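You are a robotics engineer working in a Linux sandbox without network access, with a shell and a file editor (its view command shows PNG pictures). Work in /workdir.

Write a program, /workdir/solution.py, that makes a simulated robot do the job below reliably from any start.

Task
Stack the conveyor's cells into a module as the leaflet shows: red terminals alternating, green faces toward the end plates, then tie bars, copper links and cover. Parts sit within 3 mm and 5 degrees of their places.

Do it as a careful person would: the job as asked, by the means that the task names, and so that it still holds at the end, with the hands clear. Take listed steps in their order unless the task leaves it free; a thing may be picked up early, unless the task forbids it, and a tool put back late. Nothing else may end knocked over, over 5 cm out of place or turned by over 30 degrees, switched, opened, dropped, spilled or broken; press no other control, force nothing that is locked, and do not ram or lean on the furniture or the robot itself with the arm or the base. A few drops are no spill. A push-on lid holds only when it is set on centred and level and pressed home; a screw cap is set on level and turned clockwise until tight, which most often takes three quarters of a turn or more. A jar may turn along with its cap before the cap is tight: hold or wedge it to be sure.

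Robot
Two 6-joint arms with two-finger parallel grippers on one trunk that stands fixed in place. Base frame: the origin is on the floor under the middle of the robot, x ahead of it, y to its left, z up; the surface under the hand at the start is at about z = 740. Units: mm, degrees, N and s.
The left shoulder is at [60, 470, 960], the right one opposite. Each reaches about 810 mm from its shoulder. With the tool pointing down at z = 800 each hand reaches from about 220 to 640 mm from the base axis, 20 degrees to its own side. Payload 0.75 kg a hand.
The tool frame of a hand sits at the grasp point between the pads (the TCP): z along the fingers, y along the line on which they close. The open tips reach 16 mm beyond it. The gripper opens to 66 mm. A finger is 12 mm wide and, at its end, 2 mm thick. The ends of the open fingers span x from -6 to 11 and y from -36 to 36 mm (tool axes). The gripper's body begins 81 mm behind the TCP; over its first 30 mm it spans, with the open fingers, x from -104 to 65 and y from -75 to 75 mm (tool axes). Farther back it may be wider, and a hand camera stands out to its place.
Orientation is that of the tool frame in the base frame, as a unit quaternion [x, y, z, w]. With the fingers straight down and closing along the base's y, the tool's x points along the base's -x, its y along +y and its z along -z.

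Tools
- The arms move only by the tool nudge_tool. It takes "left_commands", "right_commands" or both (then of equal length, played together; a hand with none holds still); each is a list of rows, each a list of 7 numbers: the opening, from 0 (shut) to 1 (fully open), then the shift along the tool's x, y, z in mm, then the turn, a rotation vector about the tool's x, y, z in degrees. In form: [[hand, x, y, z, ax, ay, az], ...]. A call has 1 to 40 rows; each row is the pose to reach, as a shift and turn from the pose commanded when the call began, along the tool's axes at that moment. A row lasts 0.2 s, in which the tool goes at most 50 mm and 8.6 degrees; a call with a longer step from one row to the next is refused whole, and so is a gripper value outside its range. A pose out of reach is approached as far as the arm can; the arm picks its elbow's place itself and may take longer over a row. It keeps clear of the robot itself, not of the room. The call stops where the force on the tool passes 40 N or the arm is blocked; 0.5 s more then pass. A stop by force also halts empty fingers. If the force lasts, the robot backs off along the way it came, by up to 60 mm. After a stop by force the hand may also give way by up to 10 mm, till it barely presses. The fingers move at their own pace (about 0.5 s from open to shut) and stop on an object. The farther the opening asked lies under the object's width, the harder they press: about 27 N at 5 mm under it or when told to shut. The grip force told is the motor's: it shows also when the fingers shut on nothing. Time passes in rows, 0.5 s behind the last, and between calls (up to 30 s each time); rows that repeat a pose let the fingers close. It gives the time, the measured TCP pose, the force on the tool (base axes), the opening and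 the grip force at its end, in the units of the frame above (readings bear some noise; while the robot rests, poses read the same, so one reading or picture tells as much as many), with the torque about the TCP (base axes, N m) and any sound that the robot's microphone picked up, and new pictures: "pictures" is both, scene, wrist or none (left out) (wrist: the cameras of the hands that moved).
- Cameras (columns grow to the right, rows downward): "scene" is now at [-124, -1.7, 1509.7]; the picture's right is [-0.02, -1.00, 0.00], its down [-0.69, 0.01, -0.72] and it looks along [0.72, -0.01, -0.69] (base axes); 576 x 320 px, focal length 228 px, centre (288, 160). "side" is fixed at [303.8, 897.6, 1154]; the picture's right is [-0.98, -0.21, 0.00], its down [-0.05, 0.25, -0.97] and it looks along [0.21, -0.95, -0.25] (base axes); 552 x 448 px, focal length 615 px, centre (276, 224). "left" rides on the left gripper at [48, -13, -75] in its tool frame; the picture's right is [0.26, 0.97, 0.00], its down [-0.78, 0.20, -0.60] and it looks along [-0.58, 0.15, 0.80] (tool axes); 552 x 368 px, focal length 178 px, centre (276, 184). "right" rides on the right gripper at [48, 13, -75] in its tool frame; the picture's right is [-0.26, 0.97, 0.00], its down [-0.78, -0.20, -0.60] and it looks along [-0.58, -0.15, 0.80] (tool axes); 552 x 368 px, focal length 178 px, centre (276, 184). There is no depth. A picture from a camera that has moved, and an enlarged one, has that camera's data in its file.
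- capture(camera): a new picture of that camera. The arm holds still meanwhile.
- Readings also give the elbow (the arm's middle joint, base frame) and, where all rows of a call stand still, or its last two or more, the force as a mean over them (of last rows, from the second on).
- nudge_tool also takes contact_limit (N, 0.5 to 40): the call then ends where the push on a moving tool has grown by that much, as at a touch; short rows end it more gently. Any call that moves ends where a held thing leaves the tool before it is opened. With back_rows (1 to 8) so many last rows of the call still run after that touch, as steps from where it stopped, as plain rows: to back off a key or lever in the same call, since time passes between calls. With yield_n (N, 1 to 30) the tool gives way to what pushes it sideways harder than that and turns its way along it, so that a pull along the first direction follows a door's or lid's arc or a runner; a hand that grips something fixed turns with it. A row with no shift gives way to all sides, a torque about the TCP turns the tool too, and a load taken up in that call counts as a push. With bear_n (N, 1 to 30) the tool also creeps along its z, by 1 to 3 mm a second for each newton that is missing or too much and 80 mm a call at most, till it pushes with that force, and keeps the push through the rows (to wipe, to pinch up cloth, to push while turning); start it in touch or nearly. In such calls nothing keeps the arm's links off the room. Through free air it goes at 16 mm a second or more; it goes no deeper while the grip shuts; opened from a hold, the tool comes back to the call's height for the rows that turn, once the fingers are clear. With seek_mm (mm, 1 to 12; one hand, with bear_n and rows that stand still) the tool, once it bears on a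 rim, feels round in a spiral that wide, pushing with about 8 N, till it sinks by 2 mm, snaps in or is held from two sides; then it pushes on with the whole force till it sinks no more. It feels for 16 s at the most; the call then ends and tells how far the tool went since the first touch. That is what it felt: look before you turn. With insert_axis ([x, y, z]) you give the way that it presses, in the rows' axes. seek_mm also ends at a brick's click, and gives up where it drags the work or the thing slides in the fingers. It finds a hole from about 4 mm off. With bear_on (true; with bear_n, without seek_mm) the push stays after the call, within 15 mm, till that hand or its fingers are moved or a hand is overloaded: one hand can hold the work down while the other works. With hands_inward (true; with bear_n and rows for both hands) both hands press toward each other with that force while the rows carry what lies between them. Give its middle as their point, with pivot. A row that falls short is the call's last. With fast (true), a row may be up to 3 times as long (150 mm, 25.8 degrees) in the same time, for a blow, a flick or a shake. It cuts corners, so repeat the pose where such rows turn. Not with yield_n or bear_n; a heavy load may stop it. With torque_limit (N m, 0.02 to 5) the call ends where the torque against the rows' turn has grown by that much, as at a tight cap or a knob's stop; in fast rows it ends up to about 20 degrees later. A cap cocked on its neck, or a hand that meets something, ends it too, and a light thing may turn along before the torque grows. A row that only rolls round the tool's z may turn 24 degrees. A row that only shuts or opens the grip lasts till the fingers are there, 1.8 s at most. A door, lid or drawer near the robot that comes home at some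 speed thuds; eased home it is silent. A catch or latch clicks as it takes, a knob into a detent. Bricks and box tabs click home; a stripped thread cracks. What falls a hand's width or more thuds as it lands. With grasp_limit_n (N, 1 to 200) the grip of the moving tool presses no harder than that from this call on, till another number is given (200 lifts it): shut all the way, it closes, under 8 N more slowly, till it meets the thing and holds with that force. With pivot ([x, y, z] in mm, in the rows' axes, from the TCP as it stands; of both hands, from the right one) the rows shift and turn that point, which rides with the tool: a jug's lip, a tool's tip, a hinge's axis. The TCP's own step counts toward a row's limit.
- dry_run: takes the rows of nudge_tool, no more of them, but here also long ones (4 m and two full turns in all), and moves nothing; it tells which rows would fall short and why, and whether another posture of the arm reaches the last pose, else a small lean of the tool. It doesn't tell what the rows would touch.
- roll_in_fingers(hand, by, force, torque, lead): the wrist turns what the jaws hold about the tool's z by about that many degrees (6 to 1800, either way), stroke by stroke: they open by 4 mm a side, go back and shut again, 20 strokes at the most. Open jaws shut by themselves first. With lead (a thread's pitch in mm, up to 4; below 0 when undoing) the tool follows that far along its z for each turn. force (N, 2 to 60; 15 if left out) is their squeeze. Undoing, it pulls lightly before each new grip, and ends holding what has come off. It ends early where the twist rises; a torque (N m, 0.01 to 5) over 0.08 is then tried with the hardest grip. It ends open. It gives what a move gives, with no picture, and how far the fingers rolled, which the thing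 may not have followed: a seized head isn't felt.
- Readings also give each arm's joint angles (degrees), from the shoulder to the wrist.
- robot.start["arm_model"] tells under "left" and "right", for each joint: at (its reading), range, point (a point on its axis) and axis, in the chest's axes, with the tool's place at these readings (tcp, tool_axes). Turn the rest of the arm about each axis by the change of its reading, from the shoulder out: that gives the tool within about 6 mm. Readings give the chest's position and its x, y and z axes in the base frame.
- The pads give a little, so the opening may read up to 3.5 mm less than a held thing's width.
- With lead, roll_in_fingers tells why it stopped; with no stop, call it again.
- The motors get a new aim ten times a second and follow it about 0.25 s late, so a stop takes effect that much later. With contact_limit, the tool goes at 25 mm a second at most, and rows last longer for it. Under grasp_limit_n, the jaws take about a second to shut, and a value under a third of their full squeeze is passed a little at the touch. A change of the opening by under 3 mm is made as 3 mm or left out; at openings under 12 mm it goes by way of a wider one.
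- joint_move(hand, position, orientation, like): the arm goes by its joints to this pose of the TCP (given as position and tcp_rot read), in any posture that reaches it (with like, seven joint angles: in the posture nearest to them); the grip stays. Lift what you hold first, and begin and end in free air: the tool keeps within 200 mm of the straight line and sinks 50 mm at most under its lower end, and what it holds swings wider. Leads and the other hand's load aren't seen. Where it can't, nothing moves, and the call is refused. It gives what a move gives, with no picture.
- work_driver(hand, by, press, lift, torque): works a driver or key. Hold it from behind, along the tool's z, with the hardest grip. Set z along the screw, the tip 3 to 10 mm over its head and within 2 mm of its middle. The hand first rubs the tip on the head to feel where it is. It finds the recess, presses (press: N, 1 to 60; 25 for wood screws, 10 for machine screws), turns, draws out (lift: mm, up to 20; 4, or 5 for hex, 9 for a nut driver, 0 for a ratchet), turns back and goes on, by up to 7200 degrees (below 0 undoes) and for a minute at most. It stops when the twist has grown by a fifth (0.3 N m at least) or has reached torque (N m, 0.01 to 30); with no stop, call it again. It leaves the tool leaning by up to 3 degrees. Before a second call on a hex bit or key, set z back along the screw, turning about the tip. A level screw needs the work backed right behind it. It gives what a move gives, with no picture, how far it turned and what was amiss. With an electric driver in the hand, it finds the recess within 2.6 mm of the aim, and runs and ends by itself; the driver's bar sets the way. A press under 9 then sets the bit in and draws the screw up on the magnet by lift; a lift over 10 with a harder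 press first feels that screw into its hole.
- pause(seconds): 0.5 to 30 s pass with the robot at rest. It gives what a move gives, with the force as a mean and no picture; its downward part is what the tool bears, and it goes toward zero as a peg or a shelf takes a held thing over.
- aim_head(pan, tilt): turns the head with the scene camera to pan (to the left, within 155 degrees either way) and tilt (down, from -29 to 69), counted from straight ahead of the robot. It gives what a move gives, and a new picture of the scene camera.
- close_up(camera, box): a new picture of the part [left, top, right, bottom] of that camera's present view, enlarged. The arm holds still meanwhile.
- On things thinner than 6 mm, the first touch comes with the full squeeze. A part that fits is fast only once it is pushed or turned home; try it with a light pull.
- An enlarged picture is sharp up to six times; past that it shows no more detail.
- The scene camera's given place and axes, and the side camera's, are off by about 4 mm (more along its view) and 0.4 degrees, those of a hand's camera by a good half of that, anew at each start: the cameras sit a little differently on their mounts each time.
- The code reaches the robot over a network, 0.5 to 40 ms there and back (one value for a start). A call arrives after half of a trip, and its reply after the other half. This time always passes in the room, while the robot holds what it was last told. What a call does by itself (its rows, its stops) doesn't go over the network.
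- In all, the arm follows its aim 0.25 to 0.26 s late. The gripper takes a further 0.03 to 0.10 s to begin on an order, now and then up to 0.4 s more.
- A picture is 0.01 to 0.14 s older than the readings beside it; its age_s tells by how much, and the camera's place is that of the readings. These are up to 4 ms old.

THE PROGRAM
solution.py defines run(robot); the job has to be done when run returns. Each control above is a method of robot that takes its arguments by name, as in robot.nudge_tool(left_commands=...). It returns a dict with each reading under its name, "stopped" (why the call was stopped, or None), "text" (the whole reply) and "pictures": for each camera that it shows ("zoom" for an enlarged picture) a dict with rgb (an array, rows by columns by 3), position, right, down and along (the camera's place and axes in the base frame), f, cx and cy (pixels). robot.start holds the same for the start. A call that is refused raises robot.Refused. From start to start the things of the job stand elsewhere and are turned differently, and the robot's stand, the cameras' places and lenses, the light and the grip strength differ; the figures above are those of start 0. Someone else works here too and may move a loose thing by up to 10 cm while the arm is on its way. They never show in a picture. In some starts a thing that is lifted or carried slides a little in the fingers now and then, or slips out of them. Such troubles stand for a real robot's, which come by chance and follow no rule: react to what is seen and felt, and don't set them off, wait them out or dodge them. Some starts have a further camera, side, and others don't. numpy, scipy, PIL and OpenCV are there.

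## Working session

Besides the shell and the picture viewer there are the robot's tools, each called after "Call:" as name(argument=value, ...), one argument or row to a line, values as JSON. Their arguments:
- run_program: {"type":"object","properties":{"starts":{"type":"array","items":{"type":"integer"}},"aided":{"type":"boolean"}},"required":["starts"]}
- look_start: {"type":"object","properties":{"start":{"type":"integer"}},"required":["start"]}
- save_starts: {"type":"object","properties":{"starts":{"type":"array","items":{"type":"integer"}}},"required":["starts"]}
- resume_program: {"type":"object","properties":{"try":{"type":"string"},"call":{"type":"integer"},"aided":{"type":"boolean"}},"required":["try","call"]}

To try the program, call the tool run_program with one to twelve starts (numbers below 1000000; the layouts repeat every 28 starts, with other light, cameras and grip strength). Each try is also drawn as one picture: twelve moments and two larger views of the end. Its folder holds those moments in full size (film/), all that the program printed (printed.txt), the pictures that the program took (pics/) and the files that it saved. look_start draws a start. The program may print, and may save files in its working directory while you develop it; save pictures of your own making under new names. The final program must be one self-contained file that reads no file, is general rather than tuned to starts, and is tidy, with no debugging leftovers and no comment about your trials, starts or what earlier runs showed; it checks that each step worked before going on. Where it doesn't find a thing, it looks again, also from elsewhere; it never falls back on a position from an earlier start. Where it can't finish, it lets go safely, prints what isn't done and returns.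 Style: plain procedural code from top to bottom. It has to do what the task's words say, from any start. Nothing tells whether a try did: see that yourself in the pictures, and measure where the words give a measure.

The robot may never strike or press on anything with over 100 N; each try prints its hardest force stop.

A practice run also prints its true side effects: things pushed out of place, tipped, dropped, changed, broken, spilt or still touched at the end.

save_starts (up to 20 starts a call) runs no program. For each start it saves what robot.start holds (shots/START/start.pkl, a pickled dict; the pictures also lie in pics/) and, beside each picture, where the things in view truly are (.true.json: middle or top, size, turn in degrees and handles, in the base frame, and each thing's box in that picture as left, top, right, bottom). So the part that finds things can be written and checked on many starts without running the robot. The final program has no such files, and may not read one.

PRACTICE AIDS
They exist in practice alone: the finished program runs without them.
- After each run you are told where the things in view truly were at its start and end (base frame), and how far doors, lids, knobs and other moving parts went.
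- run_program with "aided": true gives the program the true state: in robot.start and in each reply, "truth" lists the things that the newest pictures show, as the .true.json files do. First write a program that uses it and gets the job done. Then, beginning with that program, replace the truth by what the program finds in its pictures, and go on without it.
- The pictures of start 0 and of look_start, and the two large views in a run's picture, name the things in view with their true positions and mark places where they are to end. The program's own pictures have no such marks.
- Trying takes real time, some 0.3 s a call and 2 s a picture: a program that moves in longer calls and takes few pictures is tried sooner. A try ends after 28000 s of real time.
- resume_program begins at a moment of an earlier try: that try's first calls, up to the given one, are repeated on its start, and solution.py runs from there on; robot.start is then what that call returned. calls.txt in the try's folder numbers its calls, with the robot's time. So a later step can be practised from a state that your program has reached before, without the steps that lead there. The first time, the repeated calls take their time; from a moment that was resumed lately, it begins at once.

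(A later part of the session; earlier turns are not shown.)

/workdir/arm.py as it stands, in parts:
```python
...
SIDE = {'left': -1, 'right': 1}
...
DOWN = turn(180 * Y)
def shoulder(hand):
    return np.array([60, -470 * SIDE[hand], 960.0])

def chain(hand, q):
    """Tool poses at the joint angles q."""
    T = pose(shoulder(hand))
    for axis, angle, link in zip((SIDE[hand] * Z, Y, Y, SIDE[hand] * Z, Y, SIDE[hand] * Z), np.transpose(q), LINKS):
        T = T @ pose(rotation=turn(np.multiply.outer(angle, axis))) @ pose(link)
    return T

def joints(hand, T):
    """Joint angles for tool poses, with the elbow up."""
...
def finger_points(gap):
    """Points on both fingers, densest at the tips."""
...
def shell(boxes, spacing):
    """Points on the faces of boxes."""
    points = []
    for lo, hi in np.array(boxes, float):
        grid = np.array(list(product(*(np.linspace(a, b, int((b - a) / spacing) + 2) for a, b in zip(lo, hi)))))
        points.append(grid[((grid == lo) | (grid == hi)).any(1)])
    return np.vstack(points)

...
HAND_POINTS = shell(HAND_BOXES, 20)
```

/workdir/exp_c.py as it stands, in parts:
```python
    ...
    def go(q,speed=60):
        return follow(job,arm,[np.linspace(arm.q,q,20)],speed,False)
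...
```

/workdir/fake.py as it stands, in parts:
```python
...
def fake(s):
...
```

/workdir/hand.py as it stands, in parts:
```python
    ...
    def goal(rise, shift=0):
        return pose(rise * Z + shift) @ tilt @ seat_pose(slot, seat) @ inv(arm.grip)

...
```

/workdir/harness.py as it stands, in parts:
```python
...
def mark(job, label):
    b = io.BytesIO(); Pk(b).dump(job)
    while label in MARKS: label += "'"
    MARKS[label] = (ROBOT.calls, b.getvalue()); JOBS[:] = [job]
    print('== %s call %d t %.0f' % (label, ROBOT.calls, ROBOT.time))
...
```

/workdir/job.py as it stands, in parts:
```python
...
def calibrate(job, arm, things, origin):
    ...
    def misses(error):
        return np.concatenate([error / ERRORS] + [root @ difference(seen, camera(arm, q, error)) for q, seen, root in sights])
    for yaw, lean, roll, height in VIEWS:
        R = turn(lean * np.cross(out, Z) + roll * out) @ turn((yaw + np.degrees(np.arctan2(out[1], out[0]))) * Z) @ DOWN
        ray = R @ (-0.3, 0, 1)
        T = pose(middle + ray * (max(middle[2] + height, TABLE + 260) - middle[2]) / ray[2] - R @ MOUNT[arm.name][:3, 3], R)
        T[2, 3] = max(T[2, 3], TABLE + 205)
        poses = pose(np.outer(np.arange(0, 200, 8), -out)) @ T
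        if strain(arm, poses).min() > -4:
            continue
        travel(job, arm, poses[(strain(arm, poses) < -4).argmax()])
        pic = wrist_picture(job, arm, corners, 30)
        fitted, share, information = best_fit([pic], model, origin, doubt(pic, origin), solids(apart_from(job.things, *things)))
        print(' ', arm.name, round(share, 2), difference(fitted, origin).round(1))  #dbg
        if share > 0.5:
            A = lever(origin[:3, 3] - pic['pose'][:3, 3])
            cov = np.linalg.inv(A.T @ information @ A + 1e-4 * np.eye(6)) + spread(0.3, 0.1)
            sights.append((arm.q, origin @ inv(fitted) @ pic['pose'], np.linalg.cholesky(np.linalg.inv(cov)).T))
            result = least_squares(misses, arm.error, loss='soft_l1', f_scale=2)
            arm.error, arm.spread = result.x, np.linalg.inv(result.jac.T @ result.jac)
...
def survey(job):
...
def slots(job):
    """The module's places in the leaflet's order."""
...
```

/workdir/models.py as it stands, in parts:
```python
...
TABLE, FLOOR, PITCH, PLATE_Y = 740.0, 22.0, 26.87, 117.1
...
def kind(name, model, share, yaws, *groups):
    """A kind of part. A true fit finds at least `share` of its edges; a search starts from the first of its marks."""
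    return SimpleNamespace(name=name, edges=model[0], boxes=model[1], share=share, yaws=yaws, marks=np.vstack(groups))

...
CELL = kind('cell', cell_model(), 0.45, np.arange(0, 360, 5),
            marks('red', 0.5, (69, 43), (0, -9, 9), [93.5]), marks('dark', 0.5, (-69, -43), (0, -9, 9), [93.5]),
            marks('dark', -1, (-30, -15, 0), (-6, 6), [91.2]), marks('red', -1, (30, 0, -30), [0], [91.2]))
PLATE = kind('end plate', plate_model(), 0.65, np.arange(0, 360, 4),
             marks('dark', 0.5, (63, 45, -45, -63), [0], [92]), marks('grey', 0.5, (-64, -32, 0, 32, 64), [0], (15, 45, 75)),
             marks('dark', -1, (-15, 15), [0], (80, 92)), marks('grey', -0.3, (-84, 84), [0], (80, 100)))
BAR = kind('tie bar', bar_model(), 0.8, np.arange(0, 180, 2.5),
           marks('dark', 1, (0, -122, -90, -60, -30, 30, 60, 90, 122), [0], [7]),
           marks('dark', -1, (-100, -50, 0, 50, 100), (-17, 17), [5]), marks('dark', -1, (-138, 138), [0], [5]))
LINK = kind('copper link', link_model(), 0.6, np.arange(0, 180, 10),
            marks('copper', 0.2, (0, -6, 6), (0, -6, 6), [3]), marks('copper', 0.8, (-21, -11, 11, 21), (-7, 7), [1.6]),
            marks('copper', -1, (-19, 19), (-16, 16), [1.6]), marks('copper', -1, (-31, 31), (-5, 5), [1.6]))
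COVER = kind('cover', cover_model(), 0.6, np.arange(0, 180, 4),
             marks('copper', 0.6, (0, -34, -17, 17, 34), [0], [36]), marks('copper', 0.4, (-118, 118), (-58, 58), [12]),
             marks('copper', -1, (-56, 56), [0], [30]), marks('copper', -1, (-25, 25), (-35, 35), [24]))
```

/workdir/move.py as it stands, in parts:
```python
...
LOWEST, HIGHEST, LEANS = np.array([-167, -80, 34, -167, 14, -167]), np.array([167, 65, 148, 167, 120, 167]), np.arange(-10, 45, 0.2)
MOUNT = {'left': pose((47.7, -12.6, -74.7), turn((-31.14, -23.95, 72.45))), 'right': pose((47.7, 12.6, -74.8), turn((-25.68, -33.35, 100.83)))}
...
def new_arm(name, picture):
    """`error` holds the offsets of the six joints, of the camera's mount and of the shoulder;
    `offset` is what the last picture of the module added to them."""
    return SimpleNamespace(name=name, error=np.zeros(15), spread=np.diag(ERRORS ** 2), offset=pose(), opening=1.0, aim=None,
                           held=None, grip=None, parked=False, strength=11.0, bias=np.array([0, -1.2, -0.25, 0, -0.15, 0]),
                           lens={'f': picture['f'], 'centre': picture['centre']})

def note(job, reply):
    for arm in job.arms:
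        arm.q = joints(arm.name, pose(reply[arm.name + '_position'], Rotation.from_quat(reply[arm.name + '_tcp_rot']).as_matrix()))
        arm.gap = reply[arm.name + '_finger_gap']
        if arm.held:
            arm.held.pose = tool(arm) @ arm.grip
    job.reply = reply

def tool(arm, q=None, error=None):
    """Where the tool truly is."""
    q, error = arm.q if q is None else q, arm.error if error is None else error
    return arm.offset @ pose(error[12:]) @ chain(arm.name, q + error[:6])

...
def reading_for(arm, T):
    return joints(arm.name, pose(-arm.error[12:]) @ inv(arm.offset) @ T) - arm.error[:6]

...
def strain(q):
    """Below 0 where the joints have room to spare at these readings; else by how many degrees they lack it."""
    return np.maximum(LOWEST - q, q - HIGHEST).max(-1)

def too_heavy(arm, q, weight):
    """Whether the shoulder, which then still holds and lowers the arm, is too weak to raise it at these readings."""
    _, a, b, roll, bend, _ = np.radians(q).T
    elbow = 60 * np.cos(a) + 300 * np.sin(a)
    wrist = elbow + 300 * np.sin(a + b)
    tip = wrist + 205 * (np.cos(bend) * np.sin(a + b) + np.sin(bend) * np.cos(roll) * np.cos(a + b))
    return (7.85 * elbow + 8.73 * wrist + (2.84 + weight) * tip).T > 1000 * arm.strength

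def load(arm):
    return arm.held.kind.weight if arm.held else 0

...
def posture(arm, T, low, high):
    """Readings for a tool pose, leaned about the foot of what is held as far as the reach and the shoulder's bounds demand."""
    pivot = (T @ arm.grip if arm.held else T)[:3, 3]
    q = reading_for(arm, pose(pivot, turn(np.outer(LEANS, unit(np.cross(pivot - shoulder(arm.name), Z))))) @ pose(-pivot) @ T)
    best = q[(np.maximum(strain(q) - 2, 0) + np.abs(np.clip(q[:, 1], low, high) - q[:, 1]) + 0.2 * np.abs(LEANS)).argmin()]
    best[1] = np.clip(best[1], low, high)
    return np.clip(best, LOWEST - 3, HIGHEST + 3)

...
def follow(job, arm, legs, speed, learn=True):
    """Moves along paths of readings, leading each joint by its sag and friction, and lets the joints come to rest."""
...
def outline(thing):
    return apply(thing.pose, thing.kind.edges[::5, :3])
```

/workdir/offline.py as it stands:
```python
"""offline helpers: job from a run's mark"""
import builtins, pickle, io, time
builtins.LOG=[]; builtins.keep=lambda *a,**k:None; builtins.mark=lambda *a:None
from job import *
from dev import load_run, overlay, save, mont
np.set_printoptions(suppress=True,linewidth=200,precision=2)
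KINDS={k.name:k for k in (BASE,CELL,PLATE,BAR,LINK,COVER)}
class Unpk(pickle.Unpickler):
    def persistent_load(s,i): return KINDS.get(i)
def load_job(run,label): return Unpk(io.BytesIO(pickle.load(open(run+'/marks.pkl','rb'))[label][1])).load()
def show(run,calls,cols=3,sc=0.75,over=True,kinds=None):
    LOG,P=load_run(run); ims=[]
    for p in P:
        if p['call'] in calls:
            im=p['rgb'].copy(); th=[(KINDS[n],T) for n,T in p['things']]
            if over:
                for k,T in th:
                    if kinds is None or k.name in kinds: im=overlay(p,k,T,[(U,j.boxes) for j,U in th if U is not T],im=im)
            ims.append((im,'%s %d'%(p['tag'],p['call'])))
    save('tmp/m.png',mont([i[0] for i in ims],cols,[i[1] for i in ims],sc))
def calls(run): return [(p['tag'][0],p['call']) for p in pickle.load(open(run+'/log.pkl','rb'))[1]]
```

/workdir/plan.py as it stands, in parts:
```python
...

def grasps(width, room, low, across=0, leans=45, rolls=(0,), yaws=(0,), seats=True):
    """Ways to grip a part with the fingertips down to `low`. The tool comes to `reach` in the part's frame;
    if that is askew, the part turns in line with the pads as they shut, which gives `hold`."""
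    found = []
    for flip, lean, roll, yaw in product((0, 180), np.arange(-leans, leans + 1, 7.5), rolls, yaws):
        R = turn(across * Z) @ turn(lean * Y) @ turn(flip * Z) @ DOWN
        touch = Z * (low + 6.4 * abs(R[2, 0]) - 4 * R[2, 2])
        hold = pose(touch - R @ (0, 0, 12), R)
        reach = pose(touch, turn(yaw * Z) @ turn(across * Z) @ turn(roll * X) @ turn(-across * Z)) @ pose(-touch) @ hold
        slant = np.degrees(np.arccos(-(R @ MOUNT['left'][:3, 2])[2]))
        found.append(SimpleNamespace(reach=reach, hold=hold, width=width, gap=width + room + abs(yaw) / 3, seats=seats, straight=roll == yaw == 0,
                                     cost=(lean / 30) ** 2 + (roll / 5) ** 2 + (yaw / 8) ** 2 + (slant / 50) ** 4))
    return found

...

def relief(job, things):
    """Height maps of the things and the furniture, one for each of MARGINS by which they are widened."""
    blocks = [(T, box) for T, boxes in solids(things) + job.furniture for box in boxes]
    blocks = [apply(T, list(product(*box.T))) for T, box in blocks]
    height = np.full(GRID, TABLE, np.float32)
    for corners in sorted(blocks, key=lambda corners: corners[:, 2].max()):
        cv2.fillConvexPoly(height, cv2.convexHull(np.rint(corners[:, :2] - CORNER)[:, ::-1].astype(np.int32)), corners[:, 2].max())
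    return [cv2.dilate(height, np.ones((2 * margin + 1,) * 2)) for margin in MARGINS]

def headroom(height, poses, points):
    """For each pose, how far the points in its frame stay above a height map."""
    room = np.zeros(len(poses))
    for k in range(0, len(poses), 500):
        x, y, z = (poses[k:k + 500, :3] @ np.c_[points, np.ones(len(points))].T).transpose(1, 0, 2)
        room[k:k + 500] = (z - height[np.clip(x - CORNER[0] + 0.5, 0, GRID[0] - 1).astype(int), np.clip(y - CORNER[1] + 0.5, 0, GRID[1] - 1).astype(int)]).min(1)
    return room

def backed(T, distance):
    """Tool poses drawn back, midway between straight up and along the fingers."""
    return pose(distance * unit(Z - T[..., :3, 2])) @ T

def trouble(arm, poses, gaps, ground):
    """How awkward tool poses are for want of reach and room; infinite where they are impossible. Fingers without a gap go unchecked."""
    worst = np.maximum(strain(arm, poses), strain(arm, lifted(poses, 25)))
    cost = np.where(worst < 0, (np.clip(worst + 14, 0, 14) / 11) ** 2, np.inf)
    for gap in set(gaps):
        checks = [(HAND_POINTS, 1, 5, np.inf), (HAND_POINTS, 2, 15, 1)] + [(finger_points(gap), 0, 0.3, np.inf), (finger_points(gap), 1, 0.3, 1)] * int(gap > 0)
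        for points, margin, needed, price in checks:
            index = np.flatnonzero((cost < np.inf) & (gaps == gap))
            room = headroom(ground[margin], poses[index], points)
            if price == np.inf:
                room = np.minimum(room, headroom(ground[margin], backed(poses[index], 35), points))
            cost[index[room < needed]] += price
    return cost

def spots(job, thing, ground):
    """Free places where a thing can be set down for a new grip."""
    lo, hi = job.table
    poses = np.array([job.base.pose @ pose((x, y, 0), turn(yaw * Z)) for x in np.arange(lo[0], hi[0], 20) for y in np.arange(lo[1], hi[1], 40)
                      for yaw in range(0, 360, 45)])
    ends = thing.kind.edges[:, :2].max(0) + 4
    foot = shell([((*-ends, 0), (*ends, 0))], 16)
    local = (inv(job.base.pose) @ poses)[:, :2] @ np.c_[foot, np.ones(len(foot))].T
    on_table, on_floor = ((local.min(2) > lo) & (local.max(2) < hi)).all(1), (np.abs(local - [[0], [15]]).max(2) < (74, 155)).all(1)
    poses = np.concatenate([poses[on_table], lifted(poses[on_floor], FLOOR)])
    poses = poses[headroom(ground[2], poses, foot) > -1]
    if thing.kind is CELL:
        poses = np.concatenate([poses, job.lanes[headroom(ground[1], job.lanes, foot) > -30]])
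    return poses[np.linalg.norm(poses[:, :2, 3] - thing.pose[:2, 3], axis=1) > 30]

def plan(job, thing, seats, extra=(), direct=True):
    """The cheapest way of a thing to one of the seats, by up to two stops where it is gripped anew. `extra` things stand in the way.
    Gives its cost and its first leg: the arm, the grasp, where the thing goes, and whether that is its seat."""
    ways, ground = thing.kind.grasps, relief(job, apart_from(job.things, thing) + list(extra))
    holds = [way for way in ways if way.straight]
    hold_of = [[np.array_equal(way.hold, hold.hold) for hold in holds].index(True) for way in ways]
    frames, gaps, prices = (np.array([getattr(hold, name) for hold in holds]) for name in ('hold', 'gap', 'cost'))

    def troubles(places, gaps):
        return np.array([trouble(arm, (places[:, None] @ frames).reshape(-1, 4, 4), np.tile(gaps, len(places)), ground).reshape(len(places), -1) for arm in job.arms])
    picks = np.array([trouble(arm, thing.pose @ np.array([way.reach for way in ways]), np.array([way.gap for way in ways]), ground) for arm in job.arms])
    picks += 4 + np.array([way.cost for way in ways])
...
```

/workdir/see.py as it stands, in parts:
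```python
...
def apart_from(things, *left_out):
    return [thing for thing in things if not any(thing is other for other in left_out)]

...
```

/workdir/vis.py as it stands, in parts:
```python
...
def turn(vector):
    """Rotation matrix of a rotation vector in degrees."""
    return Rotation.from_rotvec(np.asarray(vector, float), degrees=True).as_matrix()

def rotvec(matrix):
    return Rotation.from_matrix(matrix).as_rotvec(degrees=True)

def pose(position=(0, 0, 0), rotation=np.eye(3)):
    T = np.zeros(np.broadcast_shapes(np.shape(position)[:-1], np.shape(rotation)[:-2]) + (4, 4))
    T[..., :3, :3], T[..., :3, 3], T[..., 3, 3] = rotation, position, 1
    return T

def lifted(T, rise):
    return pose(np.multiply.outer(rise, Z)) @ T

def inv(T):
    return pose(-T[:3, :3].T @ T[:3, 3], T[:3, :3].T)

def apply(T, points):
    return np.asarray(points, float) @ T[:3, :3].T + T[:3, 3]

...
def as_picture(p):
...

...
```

```bash
cd /workdir && python3 - <<'E'
s=open('plan.py').read()
a=s.index('def trouble(')
s=s[:a]+'''def trouble(arm, poses, gaps, ground):
    """How awkward tool poses are for want of reach and room; infinite where they are impossible. Fingers without a gap go unchecked."""
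    worst = np.maximum(strain(reading_for(arm, poses)), strain(reading_for(arm, lifted(poses, 25))))
    cost = np.where(worst < 0, (np.clip(worst + 14, 0, 14) / 11) ** 2, np.inf)
    for gap in set(gaps):
        checks = [(HAND_POINTS, 1, 5, np.inf), (HAND_POINTS, 2, 15, 1)] + [(finger_points(gap), 0, 0.3, np.inf), (finger_points(gap), 1, 0.3, 1)] * int(gap > 0)
        for points, margin, needed, price in checks:
            index = np.flatnonzero((cost < np.inf) & (gaps == gap))
            room = headroom(ground[margin], poses[index], points)
            if price == np.inf:
                room = np.minimum(room, headroom(ground[margin], backed(poses[index], 35), points))
            cost[index[room < needed]] += price
    return cost

def spots(job, thing, ground):
    """Free places where a thing can be set down for a new grip."""
    lo, hi = job.table
    poses = np.array([job.base.pose @ pose((x, y, 0), turn(yaw * Z)) for x in np.arange(lo[0], hi[0], 20) for y in np.arange(lo[1], hi[1], 30)
                      for yaw in range(0, 360, 30)])
    ends = thing.kind.edges[:, :2].max(0) + 4
    foot = shell([((*-ends, 0), (*ends, 0))], 16)
    local = (inv(job.base.pose) @ poses)[:, :2] @ np.c_[foot, np.ones(len(foot))].T
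    on_table, on_floor = ((local.min(2) > lo) & (local.max(2) < hi)).all(1), (np.abs(local - [[0], [15]]).max(2) < (74, 155)).all(1)
    poses = np.concatenate([poses[on_table], lifted(poses[on_floor], FLOOR)])
    poses = poses[headroom(ground[2], poses, foot) > -1]
    if thing.kind is CELL:
        poses = np.concatenate([poses, job.lanes[headroom(ground[1], job.lanes, foot) > -30]])
    return poses[np.linalg.norm(poses[:, :2, 3] - thing.pose[:2, 3], axis=1) > 30]

def column(arm, q, low, capped):
    """Readings from q straight up, as far as they go. The shoulder angle stays over `low`; if capped, it does not grow."""
    foot, path = arm.grip if arm.held else pose(), [q]
    for T in lifted(tool(arm, q), np.arange(12, 330, 12)):
        q = posture(arm, T, low, q[1] if capped else 90)
        if np.linalg.norm((tool(arm, q) @ foot - T @ foot)[:3, 3]) > 12 + len(path):
            break
        path.append(q)
    return np.array(path)

def crossings(arm, a, b):
    """Ways between two readings: two on which the tool turns about the vertical, and the plain one by the joints."""
    shares = np.linspace(0, 1, int(np.abs(b - a).max() / 2) + 8)
    plain = a + np.outer(shares, b - a)
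    T = chain(arm.name, plain)
    change = T[-1, :3, :3] @ T[0, :3, :3].T
    yaw = np.degrees(np.arctan2(change[1, 0] - change[0, 1], change[0, 0] + change[1, 1]))
    for yaw in (yaw, yaw - np.copysign(360, yaw)):
        R = turn(np.outer(shares, yaw * Z)) @ turn(np.outer(shares, rotvec(turn(-yaw * Z) @ change))) @ T[0, :3, :3]
        path = joints(arm.name, pose(T[:, :3, 3] + 200 * (R - T[:, :3, :3])[:, :, 2], R))
        if np.abs(np.diff(path, axis=0)).max() < 20 and np.abs(path).max() < 171:
            yield np.clip(path, LOWEST - 3, HIGHEST + 3)
    yield plain

def route(arm, start, end, ground):
    """The lowest way up, over everything and down between two readings: the room that it leaves, and its legs."""
    points = np.vstack([HAND_POINTS, finger_points(arm.gap)[::2]] + ([apply(arm.grip, shell(arm.held.kind.boxes, 20))] if arm.held else []))
    heavy = too_heavy(arm, np.array([start, end]), load(arm))
    columns = [column(arm, q, start[1] if heavy[0] else -90, heavy.any()) for q in (start, end)]
    heights, best = [np.maximum.accumulate(tool(arm, path)[:, 2, 3]) for path in columns], (-np.inf, None)
    for level in np.arange(min(h[0] for h in heights), max(h[-1] for h in heights) + 20, 20):
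        up, down = (path[:np.searchsorted(h, level - 1) + 1] for path, h in zip(columns, heights))
        over = next(crossings(arm, up[-1], down[-1]))
        if over[-1, 1] > over[0, 1] - 1 or not too_heavy(arm, over, load(arm)).any():
            room = headroom(ground[2], tool(arm, over), points).min()
            if room > best[0] + 1:
                best = room, [up, over, down[::-1]]
            if room > 22:
                break
    return best

def plan(job, thing, seats, extra=(), direct=True):
    """The cheapest way of a thing to one of the seats, by up to two stops where it is gripped anew; `extra` things stand in the way.
    Gives its first leg: the whole cost, the arm, the grasp, where the thing goes, and whether that is its seat."""
    ground, weight = relief(job, apart_from(job.things, thing) + list(extra)), thing.kind.weight
    ways, holds = thing.kind.grasps, [way for way in thing.kind.grasps if way.straight]
    frames, gaps, prices = (np.array([getattr(hold, name) for hold in holds]) for name in ('hold', 'gap', 'cost'))

    def rate(arm, places, frames, gaps):
        """For each place and grasp: the trouble, the shoulder's angle, and whether the shoulder can lift the thing there."""
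        poses = (places[:, None] @ frames).reshape(-1, 4, 4)
        q = reading_for(arm, lifted(poses, 10))
        return np.reshape([trouble(arm, poses, np.tile(gaps, len(places)), ground), q[:, 1], ~too_heavy(arm, q, weight)], (3, len(places), -1))
    starts = []
    for arm in job.arms:
        if arm.held is thing:
            starts = [(arm, arm.grasp, 0, arm.q, inv(arm.grip))]
            break
        reaches = thing.pose @ np.array([way.reach for way in ways])
        costs = trouble(arm, reaches, np.array([way.gap for way in ways]), ground)
        starts += [(arm, way, cost + 4 + way.cost, q, way.hold) for way, cost, q in zip(ways, costs, reading_for(arm, reaches)) if cost < np.inf]
    seating = np.array([rate(arm, seats, frames, np.array([(hold.width + 4) * (thing.kind is not CELL) for hold in holds])) for arm in job.arms])
    seating[:, 0] = 1.5 * seating[:, 0] + np.where([hold.seats for hold in holds], prices, np.inf)

    def first_leg(places, onward, last):
        legs = []
        for arm, way, cost, q, hold in starts:
            total, angle, _ = onward[int(arm is job.arms[1]), :, :, way.index]
            total = cost + np.where(too_heavy(arm, q, weight), np.where(angle > q[1] + 2, total + q[1] / 30, np.inf), total)
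            legs += [(total[k], arm, way, q, hold, places[k]) for k in np.argsort(total)[:3] if total[k] < np.inf]
        for cost, arm, way, q, hold, place in sorted(legs, key=lambda leg: leg[0])[:40]:
            laden = SimpleNamespace(**{**vars(arm), 'held': thing, 'grip': inv(hold), 'gap': way.width})
            if route(laden, q, reading_for(arm, lifted(place, 25) @ hold), ground)[0] > 8:
                return SimpleNamespace(cost=cost, arm=arm, grasp=way, goal=place, last=last)
        return SimpleNamespace(cost=np.inf)
    best = first_leg(seats, seating + (0 if direct else np.inf), True)
    if best.cost > 9 and starts and len(stops := spots(job, thing, ground)):
        there = np.array([rate(arm, stops, frames, gaps) for arm in job.arms])
        onward, rest = there.copy(), seating[:, 0].min(1)
        for _ in range(2):
            onward[:, 0] = there[:, 0] + np.where(there[:, 2], there[:, 0] + 4 + prices + rest[:, None], np.inf).min((0, 2))[:, None]
            rest = np.minimum(rest, onward[:, 0].min(1))
        best = min(best, first_leg(stops, onward, False), key=lambda leg: leg.cost)
    return best

def travel(job, arm, T, high=90):
    """Takes the hand and what it holds up, over everything and down to T."""
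    low = arm.q[1] if too_heavy(arm, arm.q, load(arm)) else -90
    room, legs = route(arm, arm.q, posture(arm, T, low, max(low, high)), relief(job, apart_from(job.things, arm.held)))
    print('  travel', arm.name, round(room, 0), legs and [legs[0][0], legs[1][0], legs[1][-1], legs[2][-1]])  #dbg
    return room > -5 and follow(job, arm, legs, 200)

def park_pose(arm):
    return pose((200, -740 * SIDE[arm.name], 1080), DOWN)

def park(job, arm):
    if not arm.parked:
        arm.offset = pose()
        arm.parked = travel(job, arm, park_pose(arm))
'''
a=s.index('def grasps('); b=s.index('def relief(')
s=s[:a]+'''def grasps(width, room, low, across=0, leans=45, rolls=(0,), yaws=(0,), seats=True, first=0):
    """Ways to grip a part with the fingertips down to `low`. The tool comes to `reach` in the part's frame;
    if that is askew, the part turns in line with the pads as they shut, which gives `hold`. `index` numbers the holds."""
    found = []
    for (index, (flip, lean)), roll, yaw in product(enumerate(product((0, 180), np.arange(-leans, leans + 1, 7.5)), first), rolls, yaws):
        R = turn(across * Z) @ turn(lean * Y) @ turn(flip * Z) @ DOWN
        touch = Z * (low + 6.4 * abs(R[2, 0]) - 4 * R[2, 2])
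        hold = pose(touch - R @ (0, 0, 12), R)
        reach = pose(touch, turn(yaw * Z) @ turn(across * Z) @ turn(roll * X) @ turn(-across * Z)) @ pose(-touch) @ hold
        slant = np.degrees(np.arccos(-(R @ MOUNT['left'][:3, 2])[2]))
        found.append(SimpleNamespace(reach=reach, hold=hold, index=index, width=width, gap=width + room + abs(yaw) / 3, seats=seats,
                                     straight=roll == yaw == 0, cost=(lean / 30) ** 2 + (roll / 5) ** 2 + (yaw / 8) ** 2 + (slant / 50) ** 4))
    return found

ROLLS, YAWS = (0, -5, 5, -10, 10), (0, -10, 10, -20, 20, -30, 30)
CELL.weight, CELL.grasps = 7.3, grasps(26.5, 18, 76, leans=60, rolls=ROLLS, yaws=YAWS[:5])
PLATE.weight, PLATE.grasps = 4.7, grasps(8, 20, 100, yaws=YAWS) + grasps(22.6, 11, 109, 90, 60, yaws=YAWS[:5], seats=False, first=26)
BAR.weight, BAR.grasps = 1, grasps(16, 12, 1.5, yaws=YAWS[:5])
LINK.weight, LINK.grasps = 0.1, grasps(20, 12, 1.2, yaws=YAWS[:3])
COVER.weight, COVER.grasps = 1.5, grasps(18.4, 20, 27, rolls=ROLLS, yaws=YAWS)

'''+s[b:]
open('plan.py','w').write(s)
s=open('job.py').read()
s=s.replace('''        if strain(arm, poses).min() > -4:
            continue
        travel(job, arm, poses[(strain(arm, poses) < -4).argmax()])
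''','''        easy = strain(reading_for(arm, poses)) < -4
        if not easy.any() or not travel(job, arm, poses[easy.argmax()]):
            continue
''')
open('job.py','w').write(s)
E
cat > sim_plan.py <<'E'
"""dry planning of whole jobs"""
import sys
from fake import *
def dress(job):
    f=job.base.pose; cells=[t for t in job.things if t.kind is CELL]
    belt=apply(inv(f),np.vstack([outline(c) for c in cells])); parts=apply(inv(f),np.vstack([outline(t) for t in job.things if t.kind is not CELL]))
    back=max(parts[parts[:,1]>-200,0].max(),230)
    leaflet=[((back+10+x,-220,0),(back+40+x,320,1.5*x)) for x in range(0,200,10)]
    job.furniture=[(f,np.array([(belt.min(0)-(45,32,50),np.r_[belt.max(0)[:2]+(45,60),belt[:,2].min()+20])]+leaflet))]
    job.lanes=np.array([c.pose@pose(rotation=turn(y*Z)) for c in cells for y in (0,180)])
    job.table=np.array([(-193,parts[:,1].min()),(back,parts[:,1].max())])
def desc(job,thing,leg):
    if leg.cost==np.inf: return 'NONE from %.0f %.0f'%tuple(thing.pose[:2,3])
    qa=reading_for(leg.arm,thing.pose@leg.grasp.reach); qb=reading_for(leg.arm,leg.goal@leg.grasp.hold); w=thing.kind.weight
    lean=np.degrees(np.arccos(-leg.grasp.hold[2,2])); ask=np.linalg.norm(rotvec((inv(leg.grasp.hold)@leg.grasp.reach)[:3,:3]))
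    return '%s c%.0f L%.0f%s%s q%.0f%s>%.0f%s%s'%(leg.arm.name[0],leg.cost,lean,'x' if not leg.grasp.seats else '','a%.0f'%ask if ask>1 else '',qa[1],'H'*int(too_heavy(leg.arm,qa,w)),qb[1],'H'*int(too_heavy(leg.arm,qb,w)),'' if leg.last else '(%.0f,%.0f,%.0f)'%tuple(leg.goal[:3,3]-job.base.pose[:3,3]))
if __name__=='__main__':
  for s in map(int,sys.argv[2:]):
    job=fake(s); dress(job); S=slots(job); t0=time.time()
    if sys.argv[1]=='p':
        for th in [t for t in job.things if t.kind is PLATE]:
            leg=plan(job,th,S[0].seats); print(s,desc(job,th,leg),end=' | ')
        print('%.0fs'%(time.time()-t0))
    else:
        pl=[t for t in job.things if t.kind is PLATE]; pl[0].pose=S[0].seats[0]; pl[0].fixed=True; job.things=apart_from(job.things,pl[1]); out=[]
        for slot in S[1:9]:
            loose=[t for t in job.things if t.kind is CELL and not t.fixed and t.green==slot.green]; loose.sort(key=lambda t:np.linalg.norm(t.pose[:2,3]-shoulder('left')[:2])); th=loose[0]; o=[]
            for k in range(4):
                leg=plan(job,th,slot.seats); o.append(desc(job,th,leg))
                if leg.cost==np.inf: break
                th.pose=leg.goal
                if leg.last: break
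            th.pose=slot.seats[0]; th.fixed=True; out.append(', '.join(o))
        print(s,'%.0fs'%(time.time()-t0),'\n   '.join(out))
E
python3 sim_plan.py p $(seq 0 13) > tmp/a.txt & python3 sim_plan.py p $(seq 14 27) > tmp/b.txt; wait; cat tmp/a.txt tmp/b.txt
```

```text
0 r c12 L30x q53H>56H(127,-266,0) | 0 r c12 L45x q48H>51(127,-236,0) | 1s
1 r c12 L37x q50H>53H(127,-425,0) | 1 r c12 L45x q50H>53(127,-395,0) | 1s
2 r c4 L8 q46>21 | 2 r c14 L45xa10 q47H>55H(127,-260,0) | 1s
3 r c7 L23a10 q45>7 | 3 r c12 L37x q50H>55H(147,-286,0) | 1s
4 r c13 L45x q51H>56H(127,-519,0) | 4 l c14 L52x q54H>59H(-33,-39,22) | 1s
5 r c11 L23x q48H>51(127,-241,0) | 5 r c11 L37x q46H>51(127,-301,0) | 2s
6 r c13 L45x q55H>58H(107,-319,0) | 6 r c13 L52x q52H>56(127,-319,0) | 1s
7 r c11 L23x q48H>51H(-153,87,0) | 7 l c34 L45a30 q50H>55H(-33,-33,22) | 1s
8 r c10 L37x q41>24(-33,28,22) | 8 r c17 L60xa10 q54H>58(127,-362,0) | 1s
9 r c10 L37x q39>9(-173,15,0) | 9 r c20 L52xa20 q52H>56(127,-225,0) | 1s
10 r c11 L30x q50H>53H(107,-494,0) | 10 r c19 L45a20 q52H>55(87,-314,0) | 1s
11 r c9 L45 q43>8 | 11 r c17 L38x q49H>52(-33,12,22) | 1s
12 r c10 L30x q37>7(-133,-412,0) | 12 r c21 L52xa20 q49H>52(-113,-412,0) | 1s
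13 r c13 L45x q54H>57H(107,-324,0) | 13 l c13 L45x q52H>55H(-33,-24,22) | 1s
14 r c11 L30x q51H>54(87,-326,0) | 14 r c12 L45x q48H>51(127,-236,0) | 2s
15 r c10 L37 q48H>51 | 15 NONE from 636 -20 | 1s
16 r c12 L45x q47H>51(-173,82,0) | 16 r c13 L45x q49H>55(-153,82,0) | 1s
17 r c11 L23x q49H>51H(127,-337,0) | 17 r c16 L52xa10 q55H>60(-153,83,0) | 1s
18 r c11 L30x q50H>53(67,-336,0) | 18 r c12 L45x q47H>52(107,-186,0) | 1s
19 r c11 L30x q47H>51(-33,5,22) | 19 NONE from 703 -131 | 1s
20 r c4 L8 q44>22 | 20 r c13 L37xa10 q46H>50(127,-295,0) | 1s
21 r c14 L45xa10 q50H>54(-153,82,0) | 21 NONE from 625 3 | 1s
22 r c9 L23x q41>7(-173,30,0) | 22 r c13 L45x q48H>52H(127,-360,0) | 1s
23 r c11 L30x q45H>49(67,-533,0) | 23 r c19 L45a20 q55H>58H(107,-473,0) | 1s
24 r c12 L30x q52H>55H(127,-379,0) | 24 NONE from 650 -21 | 1s
25 r c10 L15x q40>1(-133,-446,0) | 25 r c19 L45a20 q51H>55H(127,-356,0) | 1s
26 r c16 L52xa10 q45H>51(-153,67,0) | 26 NONE from 683 -90 | 1s
27 r c12 L37x q49H>53(7,-496,0) | 27 r c19 L60xa10 q54H>59H(127,-466,0) | 1s
```

```bash
cd /workdir && sed -i 's/grasps(8, 20, 100, yaws=YAWS) + grasps(22.6, 11, 109, 90, 60, yaws=YAWS\[:5\], seats=False, first=26)/grasps(8, 20, 100, 0, 60, yaws=YAWS) + grasps(22.6, 11, 109, 90, 75, yaws=YAWS, seats=False, first=34)/' plan.py && python3 sim_plan.py p 7 15 19 21 24 26 9 10 12 25; python3 sim_plan.py c 0 2 4 6 > tmp/a.txt & python3 sim_plan.py c 12 16 19 > tmp/b.txt; wait; cat tmp/a.txt tmp/b.txt
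```

```text
7 r c11 L23x q48H>51H(-153,87,0) | 7 l c28 L52xa30 q56H>59H(7,27,22) | 2s
15 r c10 L37 q48H>51 | 15 NONE from 636 -20 | 1s
19 r c11 L30x q47H>51(-33,5,22) | 19 r c32 L68xa30 q56H>62H(127,-415,0) | 2s
21 r c14 L45xa10 q50H>54(-153,82,0) | 21 l c40 L53xa30 q57H>64H(-173,22,0) | 1s
24 r c12 L30x q52H>55H(127,-379,0) | 24 NONE from 650 -21 | 1s
26 r c16 L52xa10 q45H>51(-153,67,0) | 26 NONE from 683 -90 | 1s
9 r c10 L37x q39>9(-173,15,0) | 9 r c20 L52xa20 q52H>56(127,-225,0) | 2s
10 r c11 L30x q50H>53H(107,-494,0) | 10 r c15 L52a10 q54H>58(87,-404,0) | 1s
12 r c10 L30x q37>7(-133,-412,0) | 12 r c18 L60a10 q55H>63(-13,-382,0) | 1s
25 r c10 L15x q40>1(-133,-446,0) | 25 r c16 L52a10 q53H>59H(127,-356,0) | 1s
0 5s l c9 L15 q17>52H(-153,94,0), r c4 L8 q32>21
   l c9 L15 q1>52H(-153,94,0), r c4 L8 q32>31
   l c9 L15 q12>52H(-153,94,0), r c4 L8 q32>25
   l c9 L15 q26>52H(-153,94,0), r c4 L8 q32>35
   l c10 L15 q35H>52H(-153,94,0), r c4 L8 q32>30
   l c10 L15 q36H>52H(-153,94,0), r c4 L8 q32>42H
   l c11 L23 q48H>52H(-173,64,0), r c4 L8 q26>36H
   l c9 L15 q23>52H(-153,94,0), r c4 L8 q25>40H
2 3s l c19 L45 q28>63H(-173,70,0), r c4 L8 q9>24
   l c19 L45 q9>63H(-173,70,0), r c4 L8 q15>25
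   l c19 L45 q18>63H(-173,70,0), r c4 L8 q9>26
   l c20 L45 q40H>63H(-173,70,0), r c4 L8 q15>27
   r c7 L30 q38H>45H
   r c11 L37 q47H>51H(67,-350,0), r c4 L8 q35>31
   r c15 L52a10 q53H>56H(67,-320,0), r c4 L8 q33>25
   r c8 L37a5 q27>21
4 2s NONE from 333 267
   NONE from 333 433
   NONE from 405 433
   l c9 L45 q37>59H
   l c6 L30 q23>55H
   l c6 L23a5 q32>51H
   l c6 L15 q36H>49H
   l c4 L8 q20>48H
6 3s l c17 L30 q27>54H(-33,11,22), r c7 L23a5 q30>24
   NONE from 333 383
   NONE from 405 383
   NONE from 405 217
   NONE from 477 217
   l c13 L8 q32>10(-50,474,50), l c8 L37 q12>59H
   l c7 L30 q37H>54H
   l c5 L23 q25>51H
12 3s NONE from 527 183
   NONE from 383 183
   NONE from 455 183
   r c11 L30 q46H>50H(-13,-412,0), r c4 L8 q34>36
   NONE from 599 183
   r c14 L45a10 q50H>55H(-13,-382,0), r c4 L8 q32>40H
   r c22 L60a21 q56H>60H(-13,-352,0), r c4 L8 q30>33H
   r c10 L23 q38H>42H(-13,-382,0), r c4 L8 q32>45H
16 5s l c9 L23 q21>53H(-173,82,0), r c4 L8 q26>37H
   l c9 L23 q8>53H(-173,82,0), r c4 L8 q33>39H
   l c9 L23 q19>53H(-173,82,0), r c4 L8 q33>32
   l c9 L30 q29>49H(-173,82,0), r c4 L8 q33>44H
   l c10 L23 q45H>53H(-173,82,0), r c4 L8 q33>37H
   l c10 L23 q43H>53H(-173,82,0), r c4 L8 q26>41H
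   l c14 L37a10 q51H>54H(-153,52,0), r c4 L8 q31>44H
   l c9 L23 q30>53H(-173,82,0), r c4 L8 q26>49H
19 3s r c8 L30 q43H>52H
   l c10 L30 q11>57H(-173,95,0), r c4 L8 q28>35
   l c10 L30 q21>57H(-173,95,0), r c4 L8 q22>37H
   l c11 L30 q34H>57H(-173,95,0), r c4 L8 q28>39H
   l c11 L30 q47H>57H(-173,95,0), r c4 L8 q28>32
   l c11 L30 q47H>57H(-173,95,0), r c4 L8 q28>45H
   l c18 L37a14 q51H>56H(-153,95,0), r c4 L8 q30>38H
   l c11 L30a5 q30>57H(-173,95,0), r c4 L8 q22>41H
```

```bash
cd /workdir && cat > exp_d.py <<'E'
def run(robot):
    job = SimpleNamespace(robot=robot, arms=[new_arm(hand, as_picture(robot.start['pictures'][hand])) for hand in SIDE], things=[], stack=[])
    mark(job, 'start')
    note(job, robot.start)
    survey(job)
E
python3 build.py vis.py models.py arm.py see.py move.py plan.py hand.py job.py exp_d.py
```

```text
(no output)
```

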